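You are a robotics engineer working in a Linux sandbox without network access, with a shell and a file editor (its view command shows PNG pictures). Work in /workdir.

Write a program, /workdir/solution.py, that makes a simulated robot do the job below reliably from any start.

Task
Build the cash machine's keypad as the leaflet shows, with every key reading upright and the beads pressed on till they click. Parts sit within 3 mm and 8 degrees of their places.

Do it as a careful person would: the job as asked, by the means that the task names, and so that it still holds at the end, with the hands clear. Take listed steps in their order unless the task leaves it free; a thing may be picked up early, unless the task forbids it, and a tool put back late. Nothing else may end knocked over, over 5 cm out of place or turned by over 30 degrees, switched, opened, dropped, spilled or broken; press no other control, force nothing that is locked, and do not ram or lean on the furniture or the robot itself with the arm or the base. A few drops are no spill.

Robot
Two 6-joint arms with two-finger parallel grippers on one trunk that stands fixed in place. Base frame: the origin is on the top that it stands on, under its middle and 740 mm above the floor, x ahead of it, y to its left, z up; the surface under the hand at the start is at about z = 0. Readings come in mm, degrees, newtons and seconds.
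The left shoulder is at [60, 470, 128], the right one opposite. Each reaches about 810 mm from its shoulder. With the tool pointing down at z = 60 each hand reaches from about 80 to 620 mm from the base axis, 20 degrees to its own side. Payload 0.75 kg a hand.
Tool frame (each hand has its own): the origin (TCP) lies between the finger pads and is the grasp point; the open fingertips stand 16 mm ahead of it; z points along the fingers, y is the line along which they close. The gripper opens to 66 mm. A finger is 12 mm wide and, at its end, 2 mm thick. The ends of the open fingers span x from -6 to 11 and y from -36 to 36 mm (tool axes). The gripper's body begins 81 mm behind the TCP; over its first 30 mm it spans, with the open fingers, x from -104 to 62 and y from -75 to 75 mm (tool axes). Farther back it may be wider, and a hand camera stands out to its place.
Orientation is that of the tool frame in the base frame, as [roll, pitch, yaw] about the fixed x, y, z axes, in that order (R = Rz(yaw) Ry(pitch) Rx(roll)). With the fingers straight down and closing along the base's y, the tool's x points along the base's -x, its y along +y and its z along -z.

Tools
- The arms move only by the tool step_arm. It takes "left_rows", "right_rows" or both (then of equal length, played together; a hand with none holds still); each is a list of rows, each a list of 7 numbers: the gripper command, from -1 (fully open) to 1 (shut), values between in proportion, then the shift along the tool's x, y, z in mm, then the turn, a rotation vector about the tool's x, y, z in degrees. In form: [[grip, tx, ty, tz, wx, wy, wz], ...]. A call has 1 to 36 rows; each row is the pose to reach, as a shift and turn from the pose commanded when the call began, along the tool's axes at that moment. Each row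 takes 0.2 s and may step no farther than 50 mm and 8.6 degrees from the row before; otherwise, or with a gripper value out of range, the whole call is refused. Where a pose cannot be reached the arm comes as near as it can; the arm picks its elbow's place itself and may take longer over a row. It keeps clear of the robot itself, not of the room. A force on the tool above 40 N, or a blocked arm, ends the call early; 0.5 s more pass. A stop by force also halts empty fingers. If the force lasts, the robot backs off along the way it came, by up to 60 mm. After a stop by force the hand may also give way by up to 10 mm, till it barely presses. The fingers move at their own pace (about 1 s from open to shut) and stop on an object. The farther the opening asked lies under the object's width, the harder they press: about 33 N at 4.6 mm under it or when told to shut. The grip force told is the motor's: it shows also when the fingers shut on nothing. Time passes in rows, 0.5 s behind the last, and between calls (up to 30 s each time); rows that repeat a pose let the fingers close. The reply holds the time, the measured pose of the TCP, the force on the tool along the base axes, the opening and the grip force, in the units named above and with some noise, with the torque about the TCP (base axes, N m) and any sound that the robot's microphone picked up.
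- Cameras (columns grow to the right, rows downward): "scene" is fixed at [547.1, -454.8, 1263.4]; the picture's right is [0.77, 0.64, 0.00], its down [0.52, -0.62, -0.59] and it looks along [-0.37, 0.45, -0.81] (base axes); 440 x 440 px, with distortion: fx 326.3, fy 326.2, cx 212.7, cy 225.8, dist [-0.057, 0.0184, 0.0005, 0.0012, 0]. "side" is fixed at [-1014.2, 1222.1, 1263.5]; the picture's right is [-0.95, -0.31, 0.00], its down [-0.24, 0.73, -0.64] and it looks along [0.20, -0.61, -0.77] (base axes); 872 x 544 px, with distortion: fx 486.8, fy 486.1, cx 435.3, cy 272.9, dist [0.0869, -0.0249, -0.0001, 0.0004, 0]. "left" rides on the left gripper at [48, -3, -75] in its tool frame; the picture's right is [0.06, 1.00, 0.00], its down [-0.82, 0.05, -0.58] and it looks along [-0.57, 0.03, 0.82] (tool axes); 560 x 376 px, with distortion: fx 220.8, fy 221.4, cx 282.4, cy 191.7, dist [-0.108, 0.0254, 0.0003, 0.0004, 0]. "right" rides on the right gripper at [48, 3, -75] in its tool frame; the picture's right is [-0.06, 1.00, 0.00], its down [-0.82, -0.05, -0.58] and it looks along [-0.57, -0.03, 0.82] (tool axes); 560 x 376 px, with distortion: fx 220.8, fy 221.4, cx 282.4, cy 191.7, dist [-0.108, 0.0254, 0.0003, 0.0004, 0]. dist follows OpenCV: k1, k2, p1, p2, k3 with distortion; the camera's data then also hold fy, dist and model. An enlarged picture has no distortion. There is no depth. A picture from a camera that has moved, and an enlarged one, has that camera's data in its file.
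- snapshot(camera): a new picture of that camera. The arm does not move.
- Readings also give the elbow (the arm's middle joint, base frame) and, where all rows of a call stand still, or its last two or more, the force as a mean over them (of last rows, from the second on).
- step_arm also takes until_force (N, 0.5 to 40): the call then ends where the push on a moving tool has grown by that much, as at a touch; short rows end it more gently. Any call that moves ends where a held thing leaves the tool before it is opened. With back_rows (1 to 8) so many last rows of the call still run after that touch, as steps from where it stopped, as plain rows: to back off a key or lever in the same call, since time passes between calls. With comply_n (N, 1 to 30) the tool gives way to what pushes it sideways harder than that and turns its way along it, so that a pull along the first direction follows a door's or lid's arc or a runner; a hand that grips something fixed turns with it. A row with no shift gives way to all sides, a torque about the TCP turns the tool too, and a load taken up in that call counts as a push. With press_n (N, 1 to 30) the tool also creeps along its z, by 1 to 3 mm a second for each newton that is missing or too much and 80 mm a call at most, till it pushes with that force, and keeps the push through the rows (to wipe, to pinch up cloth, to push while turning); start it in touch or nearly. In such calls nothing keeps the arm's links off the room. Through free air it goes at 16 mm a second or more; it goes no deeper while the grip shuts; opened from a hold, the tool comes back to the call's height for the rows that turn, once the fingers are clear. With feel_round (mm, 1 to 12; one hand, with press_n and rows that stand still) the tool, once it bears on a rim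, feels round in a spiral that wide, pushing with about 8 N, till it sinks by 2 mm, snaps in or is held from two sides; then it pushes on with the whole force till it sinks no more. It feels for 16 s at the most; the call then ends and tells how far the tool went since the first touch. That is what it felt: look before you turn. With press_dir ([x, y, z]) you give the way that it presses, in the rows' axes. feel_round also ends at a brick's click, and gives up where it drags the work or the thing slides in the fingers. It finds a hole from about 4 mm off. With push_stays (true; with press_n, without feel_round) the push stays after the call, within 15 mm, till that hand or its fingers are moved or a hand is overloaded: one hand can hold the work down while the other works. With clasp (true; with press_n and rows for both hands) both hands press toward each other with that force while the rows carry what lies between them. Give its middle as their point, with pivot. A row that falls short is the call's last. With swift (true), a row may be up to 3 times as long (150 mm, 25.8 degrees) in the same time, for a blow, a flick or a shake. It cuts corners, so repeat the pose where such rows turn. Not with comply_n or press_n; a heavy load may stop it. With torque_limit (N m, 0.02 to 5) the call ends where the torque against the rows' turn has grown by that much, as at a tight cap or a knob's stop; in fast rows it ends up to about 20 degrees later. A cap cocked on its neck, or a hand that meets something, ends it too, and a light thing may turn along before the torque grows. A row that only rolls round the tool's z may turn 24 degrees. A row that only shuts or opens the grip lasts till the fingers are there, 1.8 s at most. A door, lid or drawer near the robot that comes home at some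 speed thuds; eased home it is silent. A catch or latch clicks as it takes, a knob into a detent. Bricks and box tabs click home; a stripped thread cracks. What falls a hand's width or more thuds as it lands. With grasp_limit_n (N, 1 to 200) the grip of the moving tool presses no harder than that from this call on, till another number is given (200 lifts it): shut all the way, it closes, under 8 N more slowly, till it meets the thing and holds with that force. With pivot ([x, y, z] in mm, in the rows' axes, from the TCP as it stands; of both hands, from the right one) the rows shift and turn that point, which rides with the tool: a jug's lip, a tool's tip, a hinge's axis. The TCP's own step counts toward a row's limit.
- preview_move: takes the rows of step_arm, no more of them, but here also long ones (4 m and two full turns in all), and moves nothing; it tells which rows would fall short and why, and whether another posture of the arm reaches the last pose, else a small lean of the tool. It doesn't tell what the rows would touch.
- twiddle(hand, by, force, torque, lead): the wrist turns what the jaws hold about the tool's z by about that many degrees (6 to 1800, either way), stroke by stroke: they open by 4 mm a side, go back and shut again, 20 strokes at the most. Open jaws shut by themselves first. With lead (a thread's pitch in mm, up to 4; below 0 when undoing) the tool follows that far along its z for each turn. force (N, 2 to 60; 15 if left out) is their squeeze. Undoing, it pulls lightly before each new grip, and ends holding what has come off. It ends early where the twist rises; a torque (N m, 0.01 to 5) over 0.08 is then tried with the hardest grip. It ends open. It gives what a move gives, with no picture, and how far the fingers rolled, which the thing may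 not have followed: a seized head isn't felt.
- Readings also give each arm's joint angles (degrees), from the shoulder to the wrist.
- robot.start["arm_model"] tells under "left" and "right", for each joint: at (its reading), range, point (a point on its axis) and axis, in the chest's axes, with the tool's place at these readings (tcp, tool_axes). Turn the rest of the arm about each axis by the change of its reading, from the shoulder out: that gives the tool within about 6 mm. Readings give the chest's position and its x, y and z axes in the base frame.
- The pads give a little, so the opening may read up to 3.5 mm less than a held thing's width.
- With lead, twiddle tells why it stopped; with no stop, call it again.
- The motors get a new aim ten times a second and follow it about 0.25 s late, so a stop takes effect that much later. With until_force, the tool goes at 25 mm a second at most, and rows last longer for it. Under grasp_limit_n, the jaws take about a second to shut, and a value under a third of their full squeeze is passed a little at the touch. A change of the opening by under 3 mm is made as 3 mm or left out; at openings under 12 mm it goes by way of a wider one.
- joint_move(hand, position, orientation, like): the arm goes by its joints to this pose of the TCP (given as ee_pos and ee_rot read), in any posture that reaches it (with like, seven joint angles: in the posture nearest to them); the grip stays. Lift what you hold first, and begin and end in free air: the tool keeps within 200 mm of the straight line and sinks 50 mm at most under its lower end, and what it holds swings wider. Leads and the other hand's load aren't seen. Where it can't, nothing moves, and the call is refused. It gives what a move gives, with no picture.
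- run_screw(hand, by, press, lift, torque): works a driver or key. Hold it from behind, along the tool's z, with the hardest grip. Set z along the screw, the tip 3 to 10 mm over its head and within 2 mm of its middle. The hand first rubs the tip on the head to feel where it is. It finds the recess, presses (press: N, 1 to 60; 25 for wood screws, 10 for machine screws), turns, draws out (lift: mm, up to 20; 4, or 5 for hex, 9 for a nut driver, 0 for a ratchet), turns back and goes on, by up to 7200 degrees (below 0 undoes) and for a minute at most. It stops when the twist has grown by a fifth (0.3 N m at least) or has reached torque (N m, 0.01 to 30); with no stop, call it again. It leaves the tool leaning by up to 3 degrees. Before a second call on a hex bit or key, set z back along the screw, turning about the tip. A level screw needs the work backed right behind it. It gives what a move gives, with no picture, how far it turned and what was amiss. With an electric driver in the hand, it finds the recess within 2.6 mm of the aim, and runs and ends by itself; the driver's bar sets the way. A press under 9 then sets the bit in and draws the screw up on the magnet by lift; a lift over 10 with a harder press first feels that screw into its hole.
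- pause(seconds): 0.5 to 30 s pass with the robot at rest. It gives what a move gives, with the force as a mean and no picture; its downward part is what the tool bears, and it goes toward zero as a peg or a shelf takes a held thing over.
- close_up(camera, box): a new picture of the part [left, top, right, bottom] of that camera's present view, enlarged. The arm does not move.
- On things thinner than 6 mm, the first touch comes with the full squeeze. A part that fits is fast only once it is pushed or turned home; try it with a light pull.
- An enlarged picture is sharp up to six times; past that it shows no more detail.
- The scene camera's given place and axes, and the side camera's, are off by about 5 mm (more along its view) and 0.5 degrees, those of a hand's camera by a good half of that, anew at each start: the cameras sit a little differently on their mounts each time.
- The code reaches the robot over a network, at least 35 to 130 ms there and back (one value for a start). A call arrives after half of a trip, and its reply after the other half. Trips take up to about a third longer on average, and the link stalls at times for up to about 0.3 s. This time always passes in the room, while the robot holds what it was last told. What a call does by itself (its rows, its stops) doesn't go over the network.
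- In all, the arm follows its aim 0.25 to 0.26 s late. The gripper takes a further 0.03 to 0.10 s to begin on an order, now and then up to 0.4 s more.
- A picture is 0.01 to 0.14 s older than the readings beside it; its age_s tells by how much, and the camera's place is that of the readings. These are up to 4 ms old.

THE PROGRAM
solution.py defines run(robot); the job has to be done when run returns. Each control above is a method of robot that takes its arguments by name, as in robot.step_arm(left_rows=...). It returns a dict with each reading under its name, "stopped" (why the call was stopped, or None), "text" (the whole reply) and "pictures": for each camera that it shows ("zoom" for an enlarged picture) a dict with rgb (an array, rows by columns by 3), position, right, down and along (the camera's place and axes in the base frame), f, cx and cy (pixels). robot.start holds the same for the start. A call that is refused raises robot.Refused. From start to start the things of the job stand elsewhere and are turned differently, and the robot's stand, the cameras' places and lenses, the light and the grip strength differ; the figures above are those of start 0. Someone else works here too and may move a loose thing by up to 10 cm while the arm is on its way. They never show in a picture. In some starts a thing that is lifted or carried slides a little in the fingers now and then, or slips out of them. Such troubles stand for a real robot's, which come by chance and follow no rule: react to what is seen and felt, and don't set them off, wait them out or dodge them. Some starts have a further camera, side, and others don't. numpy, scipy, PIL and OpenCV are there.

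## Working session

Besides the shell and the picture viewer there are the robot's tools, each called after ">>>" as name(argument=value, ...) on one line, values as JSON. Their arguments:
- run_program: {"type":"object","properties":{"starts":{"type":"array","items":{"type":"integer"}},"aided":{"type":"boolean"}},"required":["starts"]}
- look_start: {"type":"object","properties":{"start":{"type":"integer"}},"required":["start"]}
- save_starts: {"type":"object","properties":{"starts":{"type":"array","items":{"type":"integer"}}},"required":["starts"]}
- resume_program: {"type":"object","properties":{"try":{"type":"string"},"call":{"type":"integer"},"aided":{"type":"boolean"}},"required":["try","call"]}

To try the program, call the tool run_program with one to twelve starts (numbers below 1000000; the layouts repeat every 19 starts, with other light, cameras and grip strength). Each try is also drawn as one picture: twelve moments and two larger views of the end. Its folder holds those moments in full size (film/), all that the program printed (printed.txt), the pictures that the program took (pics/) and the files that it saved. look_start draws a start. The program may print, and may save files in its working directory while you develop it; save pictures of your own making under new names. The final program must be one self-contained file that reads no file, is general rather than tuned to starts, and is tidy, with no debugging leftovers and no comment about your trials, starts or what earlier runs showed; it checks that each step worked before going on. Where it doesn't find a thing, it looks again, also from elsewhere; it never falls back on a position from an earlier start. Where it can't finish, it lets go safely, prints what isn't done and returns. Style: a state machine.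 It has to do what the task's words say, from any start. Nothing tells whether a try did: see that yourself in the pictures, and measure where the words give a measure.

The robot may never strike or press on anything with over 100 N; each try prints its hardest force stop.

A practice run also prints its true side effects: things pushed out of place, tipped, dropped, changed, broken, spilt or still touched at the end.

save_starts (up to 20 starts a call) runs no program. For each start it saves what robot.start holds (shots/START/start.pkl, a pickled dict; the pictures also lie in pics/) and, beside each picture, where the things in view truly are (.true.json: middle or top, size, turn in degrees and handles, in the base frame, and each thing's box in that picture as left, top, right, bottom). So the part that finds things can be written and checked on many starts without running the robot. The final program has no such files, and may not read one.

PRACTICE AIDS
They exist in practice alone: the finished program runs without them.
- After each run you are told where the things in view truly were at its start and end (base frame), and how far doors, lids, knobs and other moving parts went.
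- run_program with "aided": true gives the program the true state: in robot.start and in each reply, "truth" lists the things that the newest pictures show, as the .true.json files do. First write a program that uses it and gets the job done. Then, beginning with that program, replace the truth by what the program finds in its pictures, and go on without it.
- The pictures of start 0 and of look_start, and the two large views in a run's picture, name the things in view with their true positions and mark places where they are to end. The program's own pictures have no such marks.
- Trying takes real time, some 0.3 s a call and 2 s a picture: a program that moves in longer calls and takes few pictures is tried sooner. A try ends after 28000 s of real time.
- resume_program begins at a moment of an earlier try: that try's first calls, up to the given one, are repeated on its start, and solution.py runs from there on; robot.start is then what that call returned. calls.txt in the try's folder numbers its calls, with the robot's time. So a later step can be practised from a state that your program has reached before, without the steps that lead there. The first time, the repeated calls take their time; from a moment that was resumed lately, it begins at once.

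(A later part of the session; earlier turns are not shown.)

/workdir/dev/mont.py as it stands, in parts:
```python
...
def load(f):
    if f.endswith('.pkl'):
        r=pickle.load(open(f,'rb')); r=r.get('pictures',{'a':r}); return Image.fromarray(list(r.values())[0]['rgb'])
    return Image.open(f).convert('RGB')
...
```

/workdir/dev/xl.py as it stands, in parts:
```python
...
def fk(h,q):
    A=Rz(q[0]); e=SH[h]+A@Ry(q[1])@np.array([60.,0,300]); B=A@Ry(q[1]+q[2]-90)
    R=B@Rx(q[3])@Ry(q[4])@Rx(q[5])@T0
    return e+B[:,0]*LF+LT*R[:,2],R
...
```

```bash
cd /workdir; tail -c 1500 runs/006_start2/log.txt; grep -h "reach" runs/005_start*/printed.txt | cut -c1-420 | head -12; python3 - <<'E'
import pickle
s=pickle.load(open('/workdir/shots/0/start.pkl','rb')); print(s.keys()); print(s['text'][:3000]); print({k:v for k,v in s['arm_model'].items() if k!='left'})
E
```

```text
[1.2, 1.7, -5.3] None []
right cmd [ 250 -400  220] got [250.5, -399.5, 218.4] [179.1, 0.1, 179.9] F [5.4, 2.2, 3.0] None []
right cmd [ 330 -100  140] got [327.7, -101.9, 140.3] [179.7, -0.2, -179.8] F [-6.1, -9.2, -1.3] None []
right cmd [ 330. -100.  140.] got [327.9, -101.6, 140.4] [179.7, -0.2, -179.8] F [-6.3, -9.2, -0.4] w 65.5 None []
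-1 65.5 0.0
right cmd [ 330. -100.  140.] got [328.5, -100.7, 141.0] [179.6, -0.1, -179.8] F [-6.5, -8.4, -2.0] w 49.5 None []
-0.5 49.5 0.1
right cmd [ 330. -100.  140.] got [328.5, -100.5, 140.9] [179.5, -0.1, -179.9] F [-2.0, -3.0, 1.2] w 32.8 None []
0 32.8 0.1
right cmd [ 330. -100.  140.] got [328.6, -100.6, 140.3] [179.7, -0.2, -179.9] F [-6.4, -9.1, -2.9] w 22.6 None []
0.3 22.6 0.0
right cmd [ 330. -100.  140.] got [329.7, -100.6, 140.1] [179.7, 0.0, -179.9] F [0.6, 1.5, 2.5] w 13.7 None []
0.6 13.7 0.1
right cmd [ 330. -100.  140.] got [329.7, -100.5, 140.0] [179.6, 0.0, -179.9] F [-0.7, -1.0, 0.8] w 9.4 None []
0.7 9.4 0.1
right cmd [ 330. -100.  140.] got [329.6, -100.4, 139.9] [179.6, 0.0, -179.9] F [-0.2, -1.3, 0.9] w 0.0 None []
1 0.0 24.3
{'stopped': None, 'text': "right hand would fall short: row 1, 2, 3 (row 1: the arm would meet the robot's body; short by 58.0 mm and 0.0 degrees; no clear posture reaches the last pose from here)", 'right hand would fall short': "row 1, 2, 3 (row 1: the arm would meet the robot's body; short by 58.0 mm and 0.0 degrees; no clear posture reaches the last pose from here)", 'pictures': {}}
right cmd [150.  -1. 116.] got [165.8, -33.7, 120.3] [-178.8, -0.5, -126.3] F [-4.1, -12.1, -2.6] None ["right hand out of reach, approached as far as the arm can: row 6 (row 6: the arm would meet the robot's body; short by 33.0 mm and 2.0 degrees)"]
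right cmd [ 88. -91. 116.] got [145.2, -110.5, 120.7] [-179.9, -0.1, -126.3] F [-0.7, -4.5, -0.4] None ["right hand out of reach, approached as far as the arm can: row 9 (row 9: the arm would meet the robot's body; short by 23.0 mm and 2.0 degrees)"]
right cmd [ 78. -99. 116.] got [144.4, -120.5, 120.3] [-179.5, -0.2, -126.5] F [-2.0, -9.5, -1.5] None ["right hand out of reach, approached as far as the arm can: row 9 (row 9: the arm would meet the robot's body; short by 30.0 mm and 3.0 degrees)"]
dict_keys(['stopped', 'text', 'time', 'left_ee_pos', 'left_ee_rot', 'left_ft_force', 'left_wrist_torque', 'left_gripper_width', 'left_grasp_force', 'left_joint angles', 'left_elbow', 'right_ee_pos', 'right_ee_rot', 'right_ft_force', 'right_wrist_torque', 'right_gripper_width', 'right_grasp_force', 'right_joint angles', 'right_elbow', 'chest position', 'chest axes', 'pictures', 'arm_model'])
time: 0.0
left_ee_pos: [342.7, 391.0, 277.8]
left_ee_rot: [179.7, -0.7, 179.9]
left_ft_force: [0.2, -0.1, 0.3]
left_wrist_torque: [-0.03, -0.01, 0.02]
left_gripper_width: 65.9
left_grasp_force: 0.0
left_joint angles: [15.7, -11.3, 0.0, 93.0, -0.1, 99.1, 15.5]
left_elbow: [59.0, 469.9, 434.1]
right_ee_pos: [395.6, -468.9, 203.4]
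right_ee_rot: [179.9, -0.8, -179.9]
right_ft_force: [-0.2, 0.2, -0.1]
right_wrist_torque: [0.0, 0.03, -0.01]
right_gripper_width: 65.9
right_grasp_force: 0.1
right_joint angles: [0.1, -3.7, 0.0, 99.2, 0.1, 85.4, 0.0]
right_elbow: [100.0, -470.2, 431.1]
chest position: [-0.1, -0.2, 128.0]
chest axes: [[1.0, 0.0, 0.0], [0.0, 1.0, 0.0], [0.0, 0.0, 1.0]]
{'right': {'at': [0.13, -3.75, 0.0, 99.16, 0.1, 85.42, 0.0], 'range': [[-175.0, 175.0], [-104.0, 70.0], [0.0, 0.0], [2.0, 178.0], [-175.0, 175.0], [-105.0, 126.0], [-175.0, 175.0]], 'point': [[60.0, -470.0, -48.0], [60.0, -470.0, 0.0], [60.0, -470.0, 0.0], [99.8, -469.9, 303.3], [298.9, -469.5, 284.4], [398.5, -469.3, 275.0], [397.0, -469.1, 170.3]], 'axis': [[0.0, 0.0, 1.0], [-0.0022, 1.0, 0.0], [0.0, 0.0, 0.0], [-0.0022, 1.0, 0.0], [0.9955, 0.0022, -0.0942], [-0.002, 1.0, 0.0018], [-0.0145, 0.0017, -0.9999]], 'slides': [False, False, False, False, False, False, False], 'tcp': [395.7, -468.9, 75.3], 'tool_axes': [[-0.9999, -0.0012, 0.0137], [-0.0012, 1.0, 0.0017], [-0.0137, 0.0017, -0.9999]]}}
```

```bash
mkdir -p /workdir/src && cd /workdir && cat > src/a_geom.py <<'E'
"""Builds the cardboard keypad: switch, stick, frame, beads and keys, in the leaflet's order."""
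import itertools
import math
from dataclasses import dataclass, field

import cv2
import numpy as np
from scipy.spatial.transform import Rotation

# ---------------------------------------------------------------- geometry (mm, degrees)

X, Y, Z = np.eye(3)


def turn(vector):
    """Rotation matrix of a rotation vector in degrees."""
    return cv2.Rodrigues(np.radians(np.asarray(vector, float)))[0]


def turn_of(matrix):
    """Rotation vector, in degrees, of a rotation matrix or a pose."""
    return Rotation.from_matrix(matrix[:3, :3]).as_rotvec(degrees=True)


def pose(place=(0, 0, 0), axes=None):
    result = np.eye(4)
    result[:3, 3] = place
    if axes is not None:
        result[:3, :3] = axes
    return result


def flat(x, y, z, yaw=0.0):
    return pose((x, y, z), turn(Z * yaw))


def inverse(frame):
    return pose(-frame[:3, :3].T @ frame[:3, 3], frame[:3, :3].T)


def apply(frame, points):
    return np.asarray(points, float) @ frame[:3, :3].T + frame[:3, 3]


def nudged(frame, step):
    """The pose turned about its own origin by step[:3] and shifted by step[3:], in outer axes."""
    return pose(frame[:3, 3] + step[3:], turn(step[:3]) @ frame[:3, :3])


def step_to(goal, start):
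    """The step for which nudged(start, step) is goal."""
    return np.r_[turn_of(goal[:3, :3] @ start[:3, :3].T), goal[:3, 3] - start[:3, 3]]


def shifted(frame, offset):
    return pose(frame[:3, 3] + offset, frame[:3, :3])


def norm(vector):
    return float(np.linalg.norm(vector))


def unit(vector):
    return vector / (np.linalg.norm(vector, axis=-1, keepdims=True) + 1e-12)


def angle(a, b):
    return math.degrees(math.acos(max(-1.0, min(1.0, float(unit(a) @ unit(b))))))


def yaw_of(frame):
    return math.degrees(math.atan2(frame[1, 0] - frame[0, 1], frame[0, 0] + frame[1, 1]))


def wrap(value, period=360.0):
    return (value + period / 2) % period - period / 2

E
cat > src/b_kin.py <<'E'

# ---------------------------------------------------------------- arm kinematics

SHOULDER = {"left": np.array([60.0, 470, 128]), "right": np.array([60.0, -470, 128])}
UPPER_ARM = np.array([60.0, 0, 300])
FOREARM = 300.0
HAND = 199.7
REACH = 597.0
JOINT_LOW = np.array([-120.0, -80, 5, -100, 12, -171])
JOINT_HIGH = np.array([120.0, 66, 165, 100, 122, 171])
DOWN = np.diag([-1.0, 1, -1])
FLANGE = turn(Y * -90) @ DOWN


def links(side, q):
    """Axis and a point on it for each joint, and the tool's pose."""
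    waist = turn(Z * q[0])
    elbow = SHOULDER[side] + waist @ turn(Y * q[1]) @ UPPER_ARM
    forearm = waist @ turn(Y * (q[1] + q[2] - 90))
    wrist = elbow + forearm[:, 0] * FOREARM
    rolled = forearm @ turn(X * q[3])
    axes = rolled @ turn(Y * q[4]) @ turn(X * q[5]) @ FLANGE
    joints = [(Z, SHOULDER[side]), (waist[:, 1], SHOULDER[side]), (waist[:, 1], elbow),
              (forearm[:, 0], wrist), (rolled[:, 1], wrist), (axes[:, 2], wrist)]
    return joints, pose(wrist + HAND * axes[:, 2], axes)


def tool_at(side, q):
    return links(side, q)[1]


def joints_for(side, tool):
    """Elbow-up joint angles for a tool pose, and how far the wrist is from the shoulder."""
    wrist = tool[:3, 3] - HAND * tool[:3, 2] - SHOULDER[side]
    upper, stretch = norm(UPPER_ARM), norm(wrist)
    span = min(max(stretch, 20.0), upper + FOREARM - 1e-3)
    rise = math.degrees(math.atan2(wrist[2], math.hypot(wrist[0], wrist[1])))
    at_shoulder = math.degrees(math.acos((upper ** 2 + span ** 2 - FOREARM ** 2) / (2 * upper * span)))
    at_wrist = math.degrees(math.acos((FOREARM ** 2 + span ** 2 - upper ** 2) / (2 * FOREARM * span)))
    q0 = math.degrees(math.atan2(wrist[1], wrist[0]))
    q1 = 90 - rise - at_shoulder - math.degrees(math.atan2(UPPER_ARM[0], UPPER_ARM[2]))
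    q2 = at_wrist - rise + 90 - q1
    m = (turn(Z * q0) @ turn(Y * (q1 + q2 - 90))).T @ tool[:3, :3] @ FLANGE.T
    wrist_angles = math.atan2(m[1, 0], -m[2, 0]), math.acos(max(-1.0, min(1.0, m[0, 0]))), math.atan2(m[0, 1], m[0, 2])
    return np.r_[q0, q1, q2, np.degrees(wrist_angles)], stretch

E
cat > dev/exp1.py <<'E'
import os,sys,pickle,re
exec(open('/workdir/src/a_geom.py').read()+open('/workdir/src/b_kin.py').read())
def rd(r,h): return pose(r[h+'_ee_pos'],Rotation.from_euler('xyz',r[h+'_ee_rot'],degrees=True).as_matrix())
class A:
    def __init__(s,robot,h):
        s.robot,s.h=robot,h; s.r=robot.start; s.T=rd(s.r,h); s.q=joints_for(h,s.T)[0]; s.cmd=s.q.copy(); s.g=-1; s.s=np.zeros(6)
    def rows(s,path):
        o=inverse(tool_at(s.h,s.cmd))
        return [[float(v) for v in (s.g,*(o@tool_at(s.h,q))[:3,3],*turn_of(o@tool_at(s.h,q)))] for q in path]
    def send(s,path,**kw):
        for i in range(0,len(path),20):
            s.r=s.robot.step_arm(**{s.h+'_rows':s.rows(path[i:i+20])},**kw); s.cmd=path[i:i+20][-1].copy()
        s.T=rd(s.r,s.h); s.q=joints_for(s.h,s.T)[0]
    def gj(s,T,hold=1):
        q1=joints_for(s.h,T)[0]; n=2
        while True:
            P=[s.cmd+(q1-s.cmd)*(lambda t:t*t*(3-2*t))(i/n) for i in range(n+1)]; Ts=[tool_at(s.h,q) for q in P]
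            if all(norm(step_to(a,b)[3:])<45 and norm(step_to(a,b)[:3])<8.2 for a,b in zip(Ts,Ts[1:])): break
            n+=1
        s.send(P[1:]+[q1]*hold)
    def play(s): 
        reach=norm(s.T[:2,3]-SHOULDER[s.h][:2])
        return np.array([.14,.25+reach*.001,.32,.13,.2,.14])
    def fine(s,T,k=0.85,n=2):
        e=step_to(T,s.T); e[:3]=np.where(np.abs(e[:3])<0.35,0,e[:3])
        dq=joints_for(s.h,nudged(s.T,e))[0]-s.q
        lever=np.array([8,8,6,3.5,3.5,0.5]); act=np.abs(dq)*lever>0.12
        s1=np.where(act,np.sign(dq),s.s); pl=s.play()*k
        c0=s.cmd+pl*(s1-s.s); s.s=s1
        s.send([c0+dq*act*(i+1)/n for i in range(n)])
def run(robot):
    sys.stdout=open('log.txt','w'); np.set_printoptions(suppress=True,precision=2,linewidth=200)
    start=int(os.getcwd().split('start')[-1]); rng=np.random.default_rng(start)
    arms={h:A(robot,h) for h in('left','right')}
    for h,sg in(('left',1),('right',-1)): arms[h].gj(pose((250,sg*430,220),DOWN))
    data=[]
    if start in(0,1):
        h='left' if start else 'right'; a=arms[h]; sg=1 if start else -1
        for k in range(500):
            v=rng.normal(size=2)*18; v*=min(1,40/norm(v)); R=turn([*v,0])@turn(Z*rng.uniform(-180,180))@DOWN
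            z=rng.choice([20,20,60,130]); az=np.radians(rng.uniform(-20,85))*sg; d=np.array([np.cos(az),np.sin(az),0])
            Ts=[pose(d*r+Z*z,R) for r in np.arange(290,29,-10)]
            qs=[joints_for(h,T) for T in Ts]
            good=[(st<597 and (q>JOINT_LOW).all() and (q<JOINT_HIGH).all()) for q,st in qs]
            if sum(good)<12 or np.abs(np.diff([q[5] for q,_ in qs])).max()>90: continue
            qs=[q for (q,_),g in zip(qs,good) if g]
            path=[a.cmd+(qs[0]-a.cmd)*t for t in(.25,.5,.75)]+qs
            try: t=robot.preview_move(**{h+'_rows':a.rows(path)})['text']
            except robot.Refused as e: print('refused',e); continue
            data.append((h,path,t))
            if k<30: print(t)
    else:
        h='right'; a=arms[h]
        for c in ((330,-100,110),(260,-230,110),(330,20,110)):
            a.gj(pose(np.add(c,(0,0,50)),DOWN)); q=a.q.copy(); a.gj(pose(c,DOWN)); a.s=np.sign(a.q-q)*(np.abs(a.q-q)>.5)
            print('arrive',a.T[:3,3]-c,a.cmd-a.q)
            for t in (0.5,0.5,0.5,2,5): r=robot.pause(seconds=t); print('pause',r[h+'_ee_pos'],r[h+'_ee_rot'],r[h+'_joint angles'],r[h+'_ft_force'])
            for k in range(3): a.send([a.cmd]*5); print('still',a.r[h+'_ee_pos'],a.r[h+'_ee_rot'],a.r[h+'_ft_force'])
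            for g in (0,0.3,0,-1): a.g=g; a.send([a.cmd]*5); print('grip',a.r[h+'_ee_pos'],a.r[h+'_ee_rot'],a.r[h+'_ft_force'])
            for k in range(14):
                T=pose(np.add(c,rng.uniform(-1,1,3)*(4 if k%2 else 1.5)),turn(rng.uniform(-1,1,3)*(k%3==0))@DOWN); out=[]
                for it in range(5):
                    a.fine(T,k=(0.85 if start==2 else 0.6)); e=step_to(T,a.T); out.append(e[3:]); data.append((a.cmd.copy(),a.T.copy(),T,a.r[h+'_joint angles']))
                print(*out,e[:3])
        a.gj(pose((250,-430,220),DOWN))
        for h,sg in(('left',1),('right',-1)):
            a=arms[h]
            for k,(c,R) in enumerate((((380,sg*430,200),turn(Z*-60*sg)@turn(Y*-30)@DOWN),((300,sg*200,200),turn(Y*-25)@DOWN))):
                a.gj(pose(c,R),hold=2); pickle.dump(robot.snapshot(camera=h),open(f'leaf_{h}{k}.pkl','wb'))
            a.gj(pose((250,sg*430,220),DOWN))
    pickle.dump(data,open('data.pkl','wb')); sys.stdout.flush()
E
cat > solution.py <<'E'
import sys; sys.path.insert(0,'/workdir/dev')
from exp1 import run
E
cd dev && python3 -c "
from exp1 import *
import xl
q=np.array([30,10,90,20,70,-100.]); T=tool_at('left',q); print(joints_for('left',T), T[:3,3], xl.fk('left',q)[0])"
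```

```text
(array([  30.,   10.,   90.,   20.,   70., -100.]), 468.61498055439927) [411.79015611 747.21752714 175.40802054] [411.79015611 747.21752714 175.40802054]
```

>>> run_program(starts=[0,1,2,3], aided=true)

```text
start 0: the program ran to its end; ended at 60 s after 454 calls; force stops 0; side effects: none; picture: runs/008_start0/film.png
truly, at the start (base frame, mm): push switch middle [336.0, 220.0, 16.0], turned -101.0 degrees; spring stick middle [425.0, 252.0, 23.0], turned -102.0 degrees; key frame middle [350.0, -215.0, 23.0], turned -90.0 degrees; number one key middle [205.0, 401.0, 19.0], turned 33.0 degrees; number two key middle [103.0, 18.0, 11.0], turned -165.0 degrees; number three key middle [172.0, 67.0, 19.0], turned 1.0 degrees; number four key middle [458.0, 322.0, 15.0], turned 127.0 degrees; number five key middle [229.0, -210.0, 19.0], turned 42.0 degrees; number six key middle [142.0, 141.0, 13.0], turned 78.0 degrees; number seven key middle [94.0, -117.0, 11.0], turned -172.0 degrees; number eight key middle [331.0, 387.0, 19.0], turned -135.0 degrees; number nine key middle [399.0, 56.0, 19.0], turned 159.0 degrees; cancel key middle [418.0, 418.0, 19.0], turned 44.0 degrees; confirm key middle [169.0, -251.0, 19.0], turned 87.0 degrees; red bead middle [406.0, 205.0, 16.0], turned 13.0 degrees; red bead middle [410.0, 0.0, 16.0], turned 53.0 degrees
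truly, at the end (base frame, mm): push switch middle [336.0, 220.0, 16.0], turned -101.0 degrees; spring stick middle [425.0, 252.0, 23.0], turned -102.0 degrees; key frame middle [350.0, -215.0, 23.0], turned -90.0 degrees; number one key middle [205.0, 401.0, 19.0], turned 33.0 degrees; number two key middle [103.0, 18.0, 11.0], turned -165.0 degrees; number three key middle [172.0, 67.0, 19.0], turned 1.0 degrees; number four key middle [458.0, 322.0, 15.0], turned 127.0 degrees; number five key middle [229.0, -210.0, 19.0], turned 42.0 degrees; number six key middle [142.0, 141.0, 13.0], turned 78.0 degrees; number seven key middle [94.0, -117.0, 11.0], turned -172.0 degrees; number eight key middle [331.0, 387.0, 19.0], turned -135.0 degrees; number nine key middle [399.0, 56.0, 19.0], turned 159.0 degrees; cancel key middle [418.0, 418.0, 19.0], turned 44.0 degrees; confirm key middle [169.0, -251.0, 19.0], turned 87.0 degrees; red bead middle [406.0, 205.0, 16.0], turned 13.0 degrees; red bead middle [410.0, 0.0, 16.0], turned 53.0 degrees

start 1: the program ran to its end; ended at 31 s after 452 calls; force stops 0; side effects: none; picture: runs/008_start1/film.png
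truly, at the start (base frame, mm): push switch middle [357.0, 93.0, 16.0], turned -67.0 degrees; spring stick middle [487.0, 47.0, 16.0], turned -4.0 degrees; key frame middle [400.0, -365.0, 23.0], turned -90.0 degrees; number one key middle [218.0, 310.0, 11.0], turned 123.0 degrees; number two key middle [93.0, -155.0, 11.0], turned 162.0 degrees; number three key middle [281.0, 46.0, 19.0], turned 78.0 degrees; number four key middle [367.0, 255.0, 19.0], turned 55.0 degrees; number five key middle [270.0, -385.0, 19.0], turned -87.0 degrees; number six key middle [490.0, 203.0, 19.0], turned 95.0 degrees; number seven key middle [219.0, -225.0, 19.0], turned 2.0 degrees; number eight key middle [482.0, 245.0, 19.0], turned -81.0 degrees; number nine key middle [372.0, 23.0, 19.0], turned 52.0 degrees; cancel key middle [483.0, 154.0, 19.0], turned 96.0 degrees; confirm key middle [247.0, -455.0, 19.0], turned -45.0 degrees; red bead middle [504.0, -189.0, 8.0], turned -104.0 degrees; red bead middle [446.0, -55.0, 16.0], turned -77.0 degrees
truly, at the end (base frame, mm): push switch middle [357.0, 93.0, 16.0], turned -67.0 degrees; spring stick middle [487.0, 47.0, 16.0], turned -4.0 degrees; key frame middle [400.0, -365.0, 23.0], turned -90.0 degrees; number one key middle [218.0, 310.0, 11.0], turned 123.0 degrees; number two key middle [93.0, -155.0, 11.0], turned 162.0 degrees; number three key middle [281.0, 46.0, 19.0], turned 78.0 degrees; number four key middle [367.0, 255.0, 19.0], turned 55.0 degrees; number five key middle [270.0, -385.0, 19.0], turned -87.0 degrees; number six key middle [490.0, 203.0, 19.0], turned 95.0 degrees; number seven key middle [219.0, -225.0, 19.0], turned 2.0 degrees; number eight key middle [482.0, 245.0, 19.0], turned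 -81.0 degrees; number nine key middle [372.0, 23.0, 19.0], turned 52.0 degrees; cancel key middle [483.0, 154.0, 19.0], turned 96.0 degrees; confirm key middle [247.0, -455.0, 19.0], turned -45.0 degrees; red bead middle [446.0, -55.0, 16.0], turned -77.0 degrees; red bead middle [446.0, 113.0, 16.0], turned -119.0 degrees

start 2: the program ran to its end; ended at 320 s after 265 calls; force stops 0; side effects: none; picture: runs/008_start2/film.png
truly, at the start (base frame, mm): push switch middle [429.0, 1.0, 16.0], turned 124.0 degrees; spring stick middle [342.0, 183.0, 16.0], turned -174.0 degrees; key frame middle [350.0, -315.0, 23.0], turned -90.0 degrees; number one key middle [287.0, 205.0, 19.0], turned 48.0 degrees; number two key middle [88.0, -91.0, 11.0], turned 79.0 degrees; number three key middle [275.0, 74.0, 19.0], turned 90.0 degrees; number four key middle [276.0, 356.0, 13.0], turned 159.0 degrees; number five key middle [144.0, -329.0, 13.0], turned -104.0 degrees; number six key middle [138.0, 233.0, 13.0], turned -87.0 degrees; number seven key middle [142.0, -220.0, 13.0], turned -106.0 degrees; number eight key middle [360.0, 377.0, 11.0], turned -18.0 degrees; number nine key middle [459.0, 148.0, 14.0], turned -98.0 degrees; cancel key middle [443.0, 273.0, 19.0], turned 52.0 degrees; confirm key middle [229.0, -424.0, 19.0], turned 71.0 degrees; red bead middle [454.0, -189.0, 8.0], turned -128.0 degrees; red bead middle [415.0, -141.0, 16.0], turned -44.0 degrees
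truly, at the end (base frame, mm): push switch middle [429.0, 1.0, 16.0], turned 124.0 degrees; spring stick middle [342.0, 183.0, 16.0], turned -174.0 degrees; key frame middle [350.0, -315.0, 23.0], turned -90.0 degrees; number one key middle [287.0, 205.0, 19.0], turned 48.0 degrees; number two key middle [88.0, -91.0, 11.0], turned 79.0 degrees; number three key middle [275.0, 74.0, 19.0], turned 90.0 degrees; number four key middle [276.0, 356.0, 13.0], turned 159.0 degrees; number five key middle [144.0, -329.0, 13.0], turned -104.0 degrees; number six key middle [138.0, 233.0, 13.0], turned -87.0 degrees; number seven key middle [142.0, -220.0, 13.0], turned -106.0 degrees; number eight key middle [360.0, 377.0, 11.0], turned -18.0 degrees; number nine key middle [459.0, 148.0, 14.0], turned -98.0 degrees; cancel key middle [443.0, 273.0, 19.0], turned 52.0 degrees; confirm key middle [229.0, -424.0, 19.0], turned 71.0 degrees; red bead middle [454.0, -189.0, 8.0], turned -128.0 degrees; red bead middle [415.0, -141.0, 16.0], turned -44.0 degrees

start 3: the program ran to its end; ended at 335 s after 265 calls; force stops 0; side effects: none; picture: runs/008_start3/film.png
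truly, at the start (base frame, mm): push switch middle [458.0, -4.0, 16.0], turned -109.0 degrees; spring stick middle [406.0, 115.0, 16.0], turned -90.0 degrees; key frame middle [400.0, -365.0, 23.0], turned -90.0 degrees; number one key middle [518.0, 147.0, 13.0], turned 160.0 degrees; number two key middle [138.0, -241.0, 11.0], turned -2.0 degrees; number three key middle [220.0, 55.0, 19.0], turned -172.0 degrees; number four key middle [438.0, 179.0, 19.0], turned -139.0 degrees; number five key middle [270.0, -385.0, 19.0], turned -87.0 degrees; number six key middle [269.0, 164.0, 19.0], turned 20.0 degrees; number seven key middle [139.0, -182.0, 11.0], turned 50.0 degrees; number eight key middle [346.0, 184.0, 19.0], turned 133.0 degrees; number nine key middle [373.0, 70.0, 19.0], turned 84.0 degrees; cancel key middle [211.0, -52.0, 18.0], turned 87.0 degrees; confirm key middle [233.0, -433.0, 19.0], turned 78.0 degrees; red bead middle [514.0, -114.0, 8.0], turned -96.0 degrees; red bead middle [444.0, -128.0, 16.0], turned -139.0 degrees
truly, at the end (base frame, mm): push switch middle [458.0, -4.0, 16.0], turned -109.0 degrees; spring stick middle [406.0, 115.0, 16.0], turned -90.0 degrees; key frame middle [400.0, -365.0, 23.0], turned -90.0 degrees; number one key middle [518.0, 147.0, 13.0], turned 160.0 degrees; number three key middle [220.0, 55.0, 19.0], turned -172.0 degrees; number four key middle [438.0, 179.0, 19.0], turned -139.0 degrees; number five key middle [270.0, -385.0, 19.0], turned -87.0 degrees; number six key middle [269.0, 164.0, 19.0], turned 20.0 degrees; number seven key middle [139.0, -182.0, 11.0], turned 50.0 degrees; number eight key middle [346.0, 184.0, 19.0], turned 133.0 degrees; number nine key middle [373.0,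 70.0, 19.0], turned 84.0 degrees; cancel key middle [211.0, -52.0, 18.0], turned 87.0 degrees; confirm key middle [233.0, -433.0, 19.0], turned 78.0 degrees; red bead middle [514.0, -114.0, 8.0], turned -96.0 degrees; red bead middle [444.0, -128.0, 16.0], turned -139.0 degrees; red bead middle [509.0, -36.0, 8.0], turned 97.0 degrees
```

```bash
cd /workdir; head -12 runs/008_start0/log.txt | cut -c1-330; sed -n 1,56p runs/008_start2/log.txt; grep '^\[' runs/008_start3/log.txt | head -14
```

```text
right hand would fall short: row 4, 5, 6, 7, 8, 9, 10, 11, 12, 13, 14, 15, 16, 17, 18, 19, 20, 21, 22, 23, 24, 25, 26, 27, 28, 29, 30 (row 4: joint 6 at its end (1 is at the shoulder); short by 16.0 mm and 59.0 degrees; no clear posture reaches the last pose from here)
right hand would fall short: row 25, 26, 27, 28, 29, 30 (row 25: the arm would meet the robot's body; short by 11.0 mm and 0.0 degrees; no clear posture reaches the last pose from here)
right hand would fall short: row 4, 5, 6, 7, 8, 9, 10, 11, 12, 13, 14, 15, 16 (row 4: the arm would meet the robot's body; short by 87.0 mm and 144.0 degrees; no clear posture reaches the last pose from here)
right hand would fall short: row 9, 10, 11, 12, 13, 14, 15, 16, 17, 18, 19, 20, 21, 22, 23, 24, 25, 26, 27, 28, 29, 30 (row 9: the arm would meet the robot's body; short by 7.0 mm and 0.0 degrees; no clear posture reaches the last pose from here)
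right hand would fall short: row 4, 5, 6, 7, 8, 9, 10, 11, 12, 13, 14, 15, 16, 17, 18, 19, 20, 21, 22, 23, 24, 25, 26, 27, 28, 29, 30 (row 4: joint 6 at its end (1 is at the shoulder); short by 8.0 mm and 33.0 degrees; no clear posture reaches the last pose from here)
right hand would fall short: row 4, 5, 6, 7, 8, 9, 10, 11, 12, 13, 14, 15, 16, 17, 18, 19, 20, 21, 22, 23, 24, 25, 26, 27, 28, 29, 30 (row 4: the arm would meet the robot's body; short by 21.0 mm and 4.0 degrees; no clear posture reaches the last pose from here)
right hand would fall short: row 13, 14, 15, 16, 17, 18, 19, 20, 21, 22, 23, 24, 25, 26, 27, 28, 29, 30 (row 13: the arm would meet the robot's body; short by 9.0 mm and 0.0 degrees; no clear posture reaches the last pose from here)
right hand would fall short: row 20, 21, 22, 23, 24, 25, 26, 27, 28, 29, 30 (row 20: the arm would meet the robot's body; short by 6.0 mm and 0.0 degrees; no clear posture reaches the last pose from here)
right hand would fall short: row 13, 14, 15, 16, 17, 18, 19, 20, 21, 22, 23, 24, 25, 26, 27, 28, 29, 30 (row 13: the arm would meet the robot's body; short by 5.0 mm and 0.0 degrees; no clear posture reaches the last pose from here)
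right hand would fall short: row 26, 27, 28, 29, 30 (row 26: the arm would meet the robot's body; short by 6.0 mm and 0.0 degrees; no clear posture reaches the last pose from here)
right hand would fall short: row 20, 21, 22, 23, 24, 25, 26, 27, 28, 29, 30 (row 20: the arm would meet the robot's body; short by 11.0 mm and 0.0 degrees; no clear posture reaches the last pose from here)
right hand would fall short: row 8, 9, 10, 11, 12, 13, 14, 15, 16, 17, 18, 19, 20, 21, 22, 23, 24, 25, 26, 27, 28, 29, 30 (row 8: the arm would meet the robot's body; short by 10.0 mm and 0.0 degrees; no clear posture reaches the last pose from here)
arrive [-0.2  1.1  5.5] [-0.02  0.52  0.27 -0.2  -0.18  0.13]
pause [329.8, -99.0, 115.2] [179.5, 0.2, -179.9] [53.9, 21.5, 0.0, 82.0, 0.2, 75.9, 53.7] [0.0, 0.9, 3.5]
pause [329.7, -99.1, 115.0] [179.5, 0.2, -179.9] [53.9, 21.5, 0.0, 82.1, 0.2, 75.9, 53.7] [-0.1, -0.1, 3.4]
pause [329.7, -98.9, 114.8] [179.5, 0.1, -179.9] [53.9, 21.5, 0.0, 82.1, 0.2, 75.9, 53.7] [-0.3, 0.0, 3.6]
pause [329.6, -99.1, 114.3] [179.6, 0.1, -179.9] [53.9, 21.6, 0.0, 82.1, 0.2, 75.9, 53.7] [-0.5, 0.1, 3.3]
pause [329.7, -99.4, 113.3] [179.7, 0.1, -179.9] [53.9, 21.6, 0.0, 82.2, 0.2, 75.8, 53.7] [-0.9, -1.2, 2.1]
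still [329.7, -99.4, 113.1] [179.7, 0.1, -179.9] [-0.1, -0.9, 1.8]
still [329.7, -99.4, 112.9] [179.7, 0.1, -179.9] [-1.0, -0.8, 2.0]
still [329.7, -99.4, 112.8] [179.7, 0.0, -179.9] [-0.6, -1.3, 2.6]
grip [329.7, -98.8, 112.2] [179.5, 0.1, -179.9] [1.4, 1.7, 3.6]
grip [329.7, -98.9, 112.1] [179.6, 0.2, -179.9] [-1.7, -1.8, 0.8]
grip [329.7, -99.0, 111.9] [179.6, 0.2, -179.9] [-1.9, -2.8, 0.1]
grip [329.8, -99.1, 111.0] [179.6, 0.1, -179.9] [2.9, 5.1, 3.0]
[-0.42  0.4  -3.16] [ 0.18  0.4  -0.86] [-0.22 -0.9   0.44] [0.58 0.1  1.94] [-0.52  0.6  -1.06] [-0.02  0.3   0.06]
[ 0.4  -0.46  0.3 ] [0.3  0.84 0.3 ] [-0.1   0.04 -0.9 ] [-0.3  -0.16 -0.1 ] [-0.2  -0.16 -0.1 ] [-0.2  0.   0.1]
[ 0.6   0.41 -0.93] [-0.4   0.01  0.07] [-0.2  -0.89  1.97] [ 0.8   0.41 -0.03] [ 0.1   0.01 -1.63] [-0.2 -0.  -0.2]
[-0.87 -0.6  -0.13] [ 0.53 -0.1   1.17] [-0.57  1.2   1.07] [ 0.23 -0.2  -1.23] [-0.17 -0.5   0.17] [-0.27  0.08 -0.15]
[ 0.25  0.47 -0.39] [ 0.15  0.37 -0.39] [-0.15 -0.03  0.01] [-0.45 -0.13 -0.19] [-0.45 -0.13 -0.29] [-0.2  0.   0.3]
[ 0.52  0.78 -0.66] [ 0.62 -0.72 -0.36] [ 0.02 -1.12 -0.66] [1.12 1.58 3.34] [-1.48 -0.52  1.34] [0.1 0.3 0. ]
[ 0.15 -0.22 -0.81] [ 0.25 -0.42 -0.31] [ 0.05  0.18 -1.31] [-0.15  0.28 -0.31] [-0.35 -0.02 -0.01] [-0.12 -0.02 -0.27]
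[0.43 0.48 0.64] [ 0.63 -0.02  0.34] [-0.97 -0.02 -0.86] [-1.07  0.08 -0.86] [ 0.03 -0.72 -0.96] [0.2 0.2 0.1]
[0.   0.32 3.61] [ 0.9   0.02 -0.49] [ 0.5   0.32 -0.69] [-0.9  -1.28 -1.29] [0.2  0.62 1.81] [ 0.3  0.  -0.1]
[-0.32  0.19 -1.56] [ 0.48 -0.81 -0.76] [ 0.78 -0.01  0.94] [-0.12  0.29  1.14] [-0.22  0.49 -0.56] [ 0.03 -0.08 -0.01]
[-0.28 -0.16  0.91] [-0.38  0.34 -0.69] [-0.58 -0.06  0.71] [0.92 0.64 0.81] [ 0.52 -0.56 -0.19] [-0.   0.2 -0.2]
[-0.8   0.2  -0.39] [-0.1  -0.1  -0.49] [0.5  0.1  0.51] [ 0.9  -0.8   0.11] [-0.3   0.5  -1.09] [-0.2 -0.1 -0.2]
[0.15 0.02 0.25] [-0.25  0.12  0.25] [-0.15 -0.28 -2.15] [-0.05 -0.48  0.65] [0.65 0.42 1.75] [ 0.11  0.03 -0.15]
[-0.89 -0.06 -1.36] [-1.09 -0.16 -0.36] [ 0.01 -0.16  0.24] [ 0.11 -0.06  0.24] [0.01 0.04 0.04] [-0.   0.1 -0.2]
arrive [-0.5  1.4  3.6] [-0.2   0.77 -0.13 -0.05  0.36 -0.08]
pause [259.5, -228.7, 113.4] [179.2, 0.6, -179.9] [50.4, -4.8, 0.0, 118.1, 0.1, 65.7, 50.1] [-0.4, -0.2, 4.3]
pause [259.4, -228.8, 113.2] [179.2, 0.5, -179.9] [50.3, -4.8, 0.0, 118.2, 0.1, 65.7, 50.1] [-0.2, 0.4, 3.8]
pause [259.5, -228.8, 112.9] [179.2, 0.5, -179.9] [50.3, -4.8, 0.0, 118.2, 0.1, 65.7, 50.1] [-0.9, 0.0, 4.4]
pause [259.4, -229.0, 112.5] [179.2, 0.5, -179.9] [50.3, -4.8, 0.0, 118.3, 0.1, 65.6, 50.1] [-0.5, 0.4, 3.1]
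pause [259.3, -229.3, 111.7] [179.3, 0.4, -179.9] [50.3, -4.7, 0.0, 118.3, 0.2, 65.6, 50.1] [-0.6, -0.5, 3.1]
still [259.2, -229.3, 111.6] [179.3, 0.4, -179.9] [-0.6, -0.8, 2.4]
still [259.2, -229.4, 111.4] [179.3, 0.4, -179.9] [-0.8, -1.2, 2.6]
still [259.2, -229.4, 111.3] [179.3, 0.4, -179.9] [-1.4, -0.4, 1.7]
grip [259.5, -229.7, 111.2] [179.2, 0.2, -179.9] [-2.8, -3.2, -0.5]
grip [259.2, -229.8, 111.3] [179.2, 0.2, -179.9] [0.4, -1.0, 1.1]
grip [259.2, -229.8, 111.1] [179.3, 0.2, -179.9] [0.0, -1.6, 2.7]
grip [259.2, -229.8, 111.0] [179.3, 0.2, -179.9] [-0.5, -1.5, 2.5]
[-0.56 -1.31 -1.67] [-0.66  0.19 -0.07] [-0.16  0.59 -0.47] [ 1.34 -0.21  0.43] [0.34 0.89 1.13] [0.16 0.12 0.21]
[-0.04 -0.83 -1.55] [-0.74 -0.03  0.25] [-0.24 -0.23  0.35] [-0.14 -0.13  0.35] [ 0.56  0.47 -0.25] [-0.2 -0.1  0. ]
[-1.23 -1.08 -0.36] [0.87 0.72 0.34] [ 0.97  0.72 -0.16] [0.37 0.02 0.44] [-0.03 -0.38  0.14] [-0.2 -0.1  0.2]
[-1.69  0.58 -0.12] [ 0.01 -0.72 -0.92] [-0.79  0.18 -1.02] [ 0.31 -0.32 -0.52] [1.01 0.48 1.98] [-0.17  0.23  0.01]
[ 0.99 -0.09 -0.21] [ 0.69 -0.59  0.29] [-0.91  0.91 -0.51] [-0.21 -0.59 -0.21] [-0.41 -0.29 -0.21] [-0.1 -0.3 -0.1]
[1.23 0.34 0.65] [-0.17 -0.06 -0.15] [ 0.73  0.84 -0.25] [-1.47 -0.26  1.25] [-0.47  0.34  0.15] [0.3 0.1 0.3]
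[-0.64 -0.84 -1.34] [-0.04 -0.24 -0.44] [0.46 0.06 0.36] [-0.04  0.36  0.56] [ 1.26  0.36 -0.04] [-0.03 -0.21 -0.09]
[ 0.99 -0.83  0.04] [0.19 0.07 0.04] [ 0.09 -0.03 -0.06] [-0.01 -0.03 -0.16] [-0.61  1.07  0.24] [ 0.2 -0.4  0.3]
[-1.   -0.27 -1.05] [-0.2  -0.87 -0.05] [0.3  0.23 0.85] [-0.2   1.13  0.55] [-0.4  -0.17 -0.05] [ 0.1  0.2 -0.1]
[ 0.49 -0.39  0.04] [ 0.69 -0.09  0.04] [ 0.09 -0.69 -0.46] [-1.21  0.51 -0.66] [-0.01  0.11 -0.36] [-0.29  0.01 -0.26]
[-0.18  0.37  0.5 ] [-0.38  0.07  0.3 ] [ 0.62 -0.43 -0.  ] [ 0.72 -0.23 -0.  ] [-0.28  0.07  0.1 ] [-0.1 -0.1 -0.2]
[0.05 0.56 0.63] [-0.25  0.26  0.23] [ 0.85 -0.34 -0.27] [-0.45 -1.74 -0.77] [-1.05  0.66  0.23] [-0.1 -0.1  0.1]
[ 0.61 -0.13 -0.82] [0.41 0.37 0.58] [0.11 0.17 0.18] [-0.19  0.17 -0.12] [-0.29  0.07 -0.12] [ 0.18 -0.12 -0.02]
[-0.47 -1.08 -0.05] [ 0.53  0.52 -0.55] [-0.77 -0.78 -0.55] [-0.27 -0.08 -0.45] [0.43 0.82 0.95] [ 0.4 -0.   0.1]
arrive [  1.   -0.7 -12.7] [ 0.06 -1.27 -0.06  0.18  0.17  0.17]
pause [330.7, 19.0, 97.1] [-178.8, -0.5, -179.9] [61.1, 48.3, 0.0, 39.1, -0.1, 93.9, 60.9] [13.0, 22.5, 1.8]
[-0.54  0.01 -0.1 ] [-0.14 -0.29 -0.3 ] [-0.14 -0.39 -0.4 ] [-0.14 -0.39 -0.5 ] [-0.14 -0.69 -0.6 ] [ 0.06 -0.21 -0.03]
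[ 1.53 -0.92  2.08] [ 0.73 -0.02  0.88] [-0.27  1.38 -0.62] [-0.67  0.78 -1.42] [-1.07 -0.02 -1.32] [-0.1  0.4 -0. ]
[ 1.39 -0.14  0.31] [ 0.19 -0.54  0.11] [-0.11 -0.04 -0.09] [-0.01 -0.04 -0.09] [-0.01  0.06 -0.09] [-0.1 -0.1  0.3]
[-1.23 -1.16  0.31] [-0.53 -0.16  2.61] [0.27 1.24 0.51] [1.07 0.84 0.31] [ 0.87  0.54 -0.09] [ 0.15 -0.2  -0.07]
[-1.22 -1.14 -3.29] [-0.72 -0.24 -1.79] [ 0.28 -0.94 -1.59] [ 0.58 -0.54 -1.09] [0.58 0.06 1.61] [ 0.2  0.2 -0.2]
[-1.01 -0.07  5.68] [ 0.89  0.93 -0.22] [-0.21  1.33 -1.42] [-0.21  0.33 -1.82] [-0.81 -1.27 -1.72] [-0.7  0.2  0.1]
[0.89 1.53 1.67] [-0.11 -0.47  0.47] [ 0.69  0.73 -0.23] [-0.41 -1.77  0.37] [-1.21 -0.67  0.57] [-0.26 -0.04  0.22]
[0.46 0.46 0.43] [0.66 0.16 0.63] [-1.04 -0.04  0.53] [-0.34  0.86  1.43] [0.76 0.66 0.43] [ 0.3  0.  -0.4]
[ 0.65 -1.22 -1.36] [-0.15 -1.12 -0.96] [-0.45  0.68  0.74] [-0.15  0.98  0.64] [ 0.75 -0.12  0.94] [-0.1 -0.  -0.1]
[ 1.87 -0.1   0.39] [-0.73  1.3   0.09] [-0.93 -0.1  -1.71] [-0.63 -0.1  -2.21] [-0.53 -0.5  -0.51] [0.   0.22 0.09]
[-0.56 -1.46 -0.04] [-0.36 -1.26  0.16] [1.34 0.84 3.46] [1.04 1.44 0.56] [-0.06  0.64 -1.74] [0.2 0.1 0.1]
[ 0.21 -1.25 -0.69] [-0.49 -1.45 -0.29] [-0.39 -0.05  0.31] [0.21 1.15 1.11] [ 0.41  1.35 -0.39] [0.2 0.2 0. ]
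[-0.04 -0.13 -2.94] [-0.94 -0.13  0.86] [0.16 1.27 0.76] [-0.54 -1.33  0.36] [-0.44 -1.43  0.16] [-0.36  0.07 -0.02]
[ 1.21  0.17 -0.09] [1.21 0.67 0.01] [ 0.51 -0.23 -1.69] [-0.99 -0.23 -1.89] [-1.19 -0.53 -1.39] [-0.4  0.1  0.1]
```

```bash
cd /workdir/dev; python3 - <<'E'
from exp1 import *
np.set_printoptions(suppress=True,precision=2,linewidth=200)
D=pickle.load(open('../runs/008_start2/data.pkl','rb'))
C=np.array([d[0] for d in D]); Q=np.array([joints_for('right',d[1])[0] for d in D]); J=np.array([np.array(d[3])[[0,1,3,4,5,6]] for d in D])
print('ik-vs-joint sd',(Q-J).std(0),(Q-J).mean(0))
for i in range(1,36): print(*[f"| {C[i,j]-C[i-1,j]:5.2f} {Q[i,j]-Q[i-1,j]:5.2f} {C[i,j]-Q[i,j]:5.2f}" for j in range(6)])
E
```

```text
ik-vs-joint sd [0.04 0.05 0.09 0.04 0.06 0.05] [ 0.01 -0.11  0.15 -0.04 -0.06  0.06]
| -0.34  0.01 -0.17 |  0.36  0.27  0.70 |  0.59  0.03 -0.11 |  0.64  0.13  0.22 | -0.46  0.04  0.13 |  0.00  0.18  0.00
|  0.00 -0.14 -0.03 |  0.12  0.36  0.46 | -0.57 -0.31 -0.37 |  0.00  0.45 -0.24 | -0.10  0.03  0.00 |  0.00 -0.15  0.15
| -0.04  0.01 -0.09 | -1.39  0.07 -1.00 |  0.75  0.19  0.19 |  0.00 -0.02 -0.22 |  0.00  0.10 -0.10 |  0.00  0.02  0.13
|  0.33  0.10  0.14 | -0.17 -0.38 -0.79 | -0.66  0.00 -0.47 | -0.55 -0.58 -0.19 |  0.39 -0.04  0.33 |  0.00  0.04  0.09
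| -0.39 -0.01 -0.24 | -0.86 -0.81 -0.85 |  2.65  2.08  0.10 |  0.70  0.34  0.17 | -2.23 -1.89 -0.00 |  0.00  0.01  0.08
| -0.08 -0.22 -0.09 | -0.04  0.02 -0.91 |  0.00 -0.03  0.14 |  0.00  0.27 -0.10 |  0.38  0.33  0.05 |  0.00  0.00  0.07
|  0.27  0.00  0.18 |  1.34 -0.04  0.47 | -0.83 -0.18 -0.52 |  0.00  0.04 -0.14 |  0.14 -0.01  0.19 |  0.00  0.09 -0.02
|  0.00 -0.02  0.20 |  0.04 -0.05  0.57 |  0.66  0.24 -0.11 |  0.00  0.04 -0.18 | -0.49 -0.41  0.11 |  0.00 -0.03  0.01
|  0.02  0.01  0.21 | -1.25 -0.01 -0.67 |  0.10  0.02 -0.02 |  0.00 -0.00 -0.18 | -0.05 -0.01  0.06 |  0.00  0.01  0.00
|  0.08  0.09  0.19 |  1.96  0.44  0.85 | -2.03 -1.16 -0.89 |  0.00  0.04 -0.22 |  1.06  0.50  0.63 |  0.00 -0.22  0.22
|  0.07  0.06  0.20 |  0.39  0.73  0.51 | -0.43 -0.96 -0.36 | -0.46 -0.32 -0.36 |  0.37  0.99  0.00 |  0.00  0.14  0.08
| -0.30  0.03 -0.13 | -1.47  0.10 -1.07 |  0.95  0.21  0.37 |  0.46  0.12 -0.02 | -0.80 -0.48 -0.32 |  0.00  0.11 -0.03
| -0.05 -0.01 -0.17 | -0.26 -0.56 -0.76 |  0.02  0.49 -0.10 |  0.00  0.04 -0.06 |  0.58 -0.15  0.40 |  0.00 -0.02 -0.01
| -0.05 -0.09 -0.12 |  1.36 -0.04  0.64 | -0.78 -0.24 -0.64 |  0.00  0.12 -0.18 |  0.08  0.13  0.36 |  0.00 -0.22  0.21
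| -0.44 -0.42 -0.15 | -1.29  0.03 -0.68 |  1.20  0.45  0.11 |  0.65  0.50 -0.03 | -0.44 -0.12  0.04 | -1.07 -0.64 -0.22
|  0.28  0.09  0.05 | -0.18  0.02 -0.88 |  0.32  0.23  0.20 |  0.00  0.04 -0.07 | -0.13  0.03 -0.13 |  0.00 -0.03 -0.19
| -0.30 -0.27  0.02 |  0.00 -0.09 -0.79 | -0.75  0.13 -0.68 |  0.00  0.14 -0.21 |  0.56 -0.05  0.48 |  0.00 -0.31  0.11
|  0.38  0.19  0.22 |  1.26  0.01  0.47 | -0.31 -0.47 -0.53 |  0.00 -0.00 -0.21 |  0.25  0.46  0.27 |  0.00 -0.01  0.12
| -0.28 -0.00 -0.06 |  0.06 -0.02  0.55 |  0.70  0.31 -0.14 |  0.00 -0.04 -0.17 | -0.55 -0.57  0.29 |  0.00 -0.10  0.22
|  0.71  0.49  0.16 |  0.18  0.11  0.62 | -1.08 -0.51 -0.72 | -0.81 -0.64 -0.33 | -0.06  0.05  0.17 |  1.56  1.25  0.52
|  0.00 -0.00  0.17 |  0.12  0.03  0.71 | -0.11 -0.04 -0.79 |  0.00 -0.00 -0.33 |  0.00  0.02  0.16 |  0.00 -0.00  0.53
|  0.00 -0.00  0.17 |  0.09  0.12  0.69 | -0.07 -0.10 -0.76 |  0.00  0.00 -0.33 |  0.00 -0.01  0.17 |  0.00 -0.00  0.53
|  0.00 -0.02  0.19 | -1.23  0.04 -0.58 |  0.58 -0.10 -0.08 |  0.00 -0.00 -0.33 |  0.00  0.06  0.11 |  0.00  0.38  0.15
|  0.04  0.00  0.23 | -0.06 -0.00 -0.63 |  0.13 -0.01  0.06 |  0.00 -0.00 -0.33 | -0.07  0.02  0.02 |  0.00  0.00  0.15
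|  0.35  0.36  0.22 | -0.06 -0.12 -0.57 | -0.70 -0.19 -0.45 |  0.00 -0.04 -0.30 |  0.55  0.53  0.04 |  0.35  0.27  0.23
|  0.00  0.14  0.07 |  1.41  0.05  0.79 | -0.20 -0.02 -0.63 |  0.00 -0.05 -0.25 |  0.00 -0.31  0.35 |  0.00  0.35 -0.12
| -0.35 -0.05 -0.23 | -1.23 -0.03 -0.41 |  0.66 -0.01  0.03 |  0.00  0.04 -0.29 | -0.43 -0.18  0.11 | -0.75 -0.56 -0.32
|  0.26 -0.04  0.07 |  1.28  0.43  0.45 |  0.00  0.11 -0.08 | -0.24 -0.11 -0.42 |  0.58  0.62  0.07 |  0.00 -0.52  0.20
|  0.00  0.01  0.06 | -1.48 -0.02 -1.00 | -0.77 -0.36 -0.49 |  0.00 -0.28 -0.14 | -0.56 -0.43 -0.06 |  0.82  0.68  0.34
| -0.96 -0.71 -0.19 | -0.03 -0.19 -0.84 | -0.15 -0.05 -0.59 |  1.12  0.95  0.03 |  1.15  0.67  0.43 | -1.17 -0.74 -0.09
| -0.03 -0.03 -0.19 |  1.23 -0.06  0.45 |  0.66  0.20 -0.13 |  0.00  0.12 -0.10 | -0.48 -0.30  0.24 | -0.46 -0.16 -0.40
|  0.29 -0.02  0.12 |  0.21  0.09  0.57 | -0.81 -0.33 -0.60 | -0.48 -0.10 -0.47 |  0.74  0.55  0.43 |  0.00 -0.29 -0.10
|  0.00 -0.00  0.12 |  0.10  0.11  0.56 |  0.65  0.02  0.02 |  0.00 -0.06 -0.41 | -0.54 -0.05 -0.06 |  0.00 -0.19  0.08
|  0.04 -0.02  0.18 |  0.04  0.03  0.57 |  0.00  0.01  0.01 |  0.00  0.06 -0.47 | -0.04 -0.12  0.02 |  0.00 -0.14  0.22
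|  0.03  0.02  0.19 | -1.34 -0.04 -0.73 |  0.12  0.11  0.03 | -0.66 -0.61 -0.51 | -0.47 -0.26 -0.18 |  0.93  0.76  0.38
```

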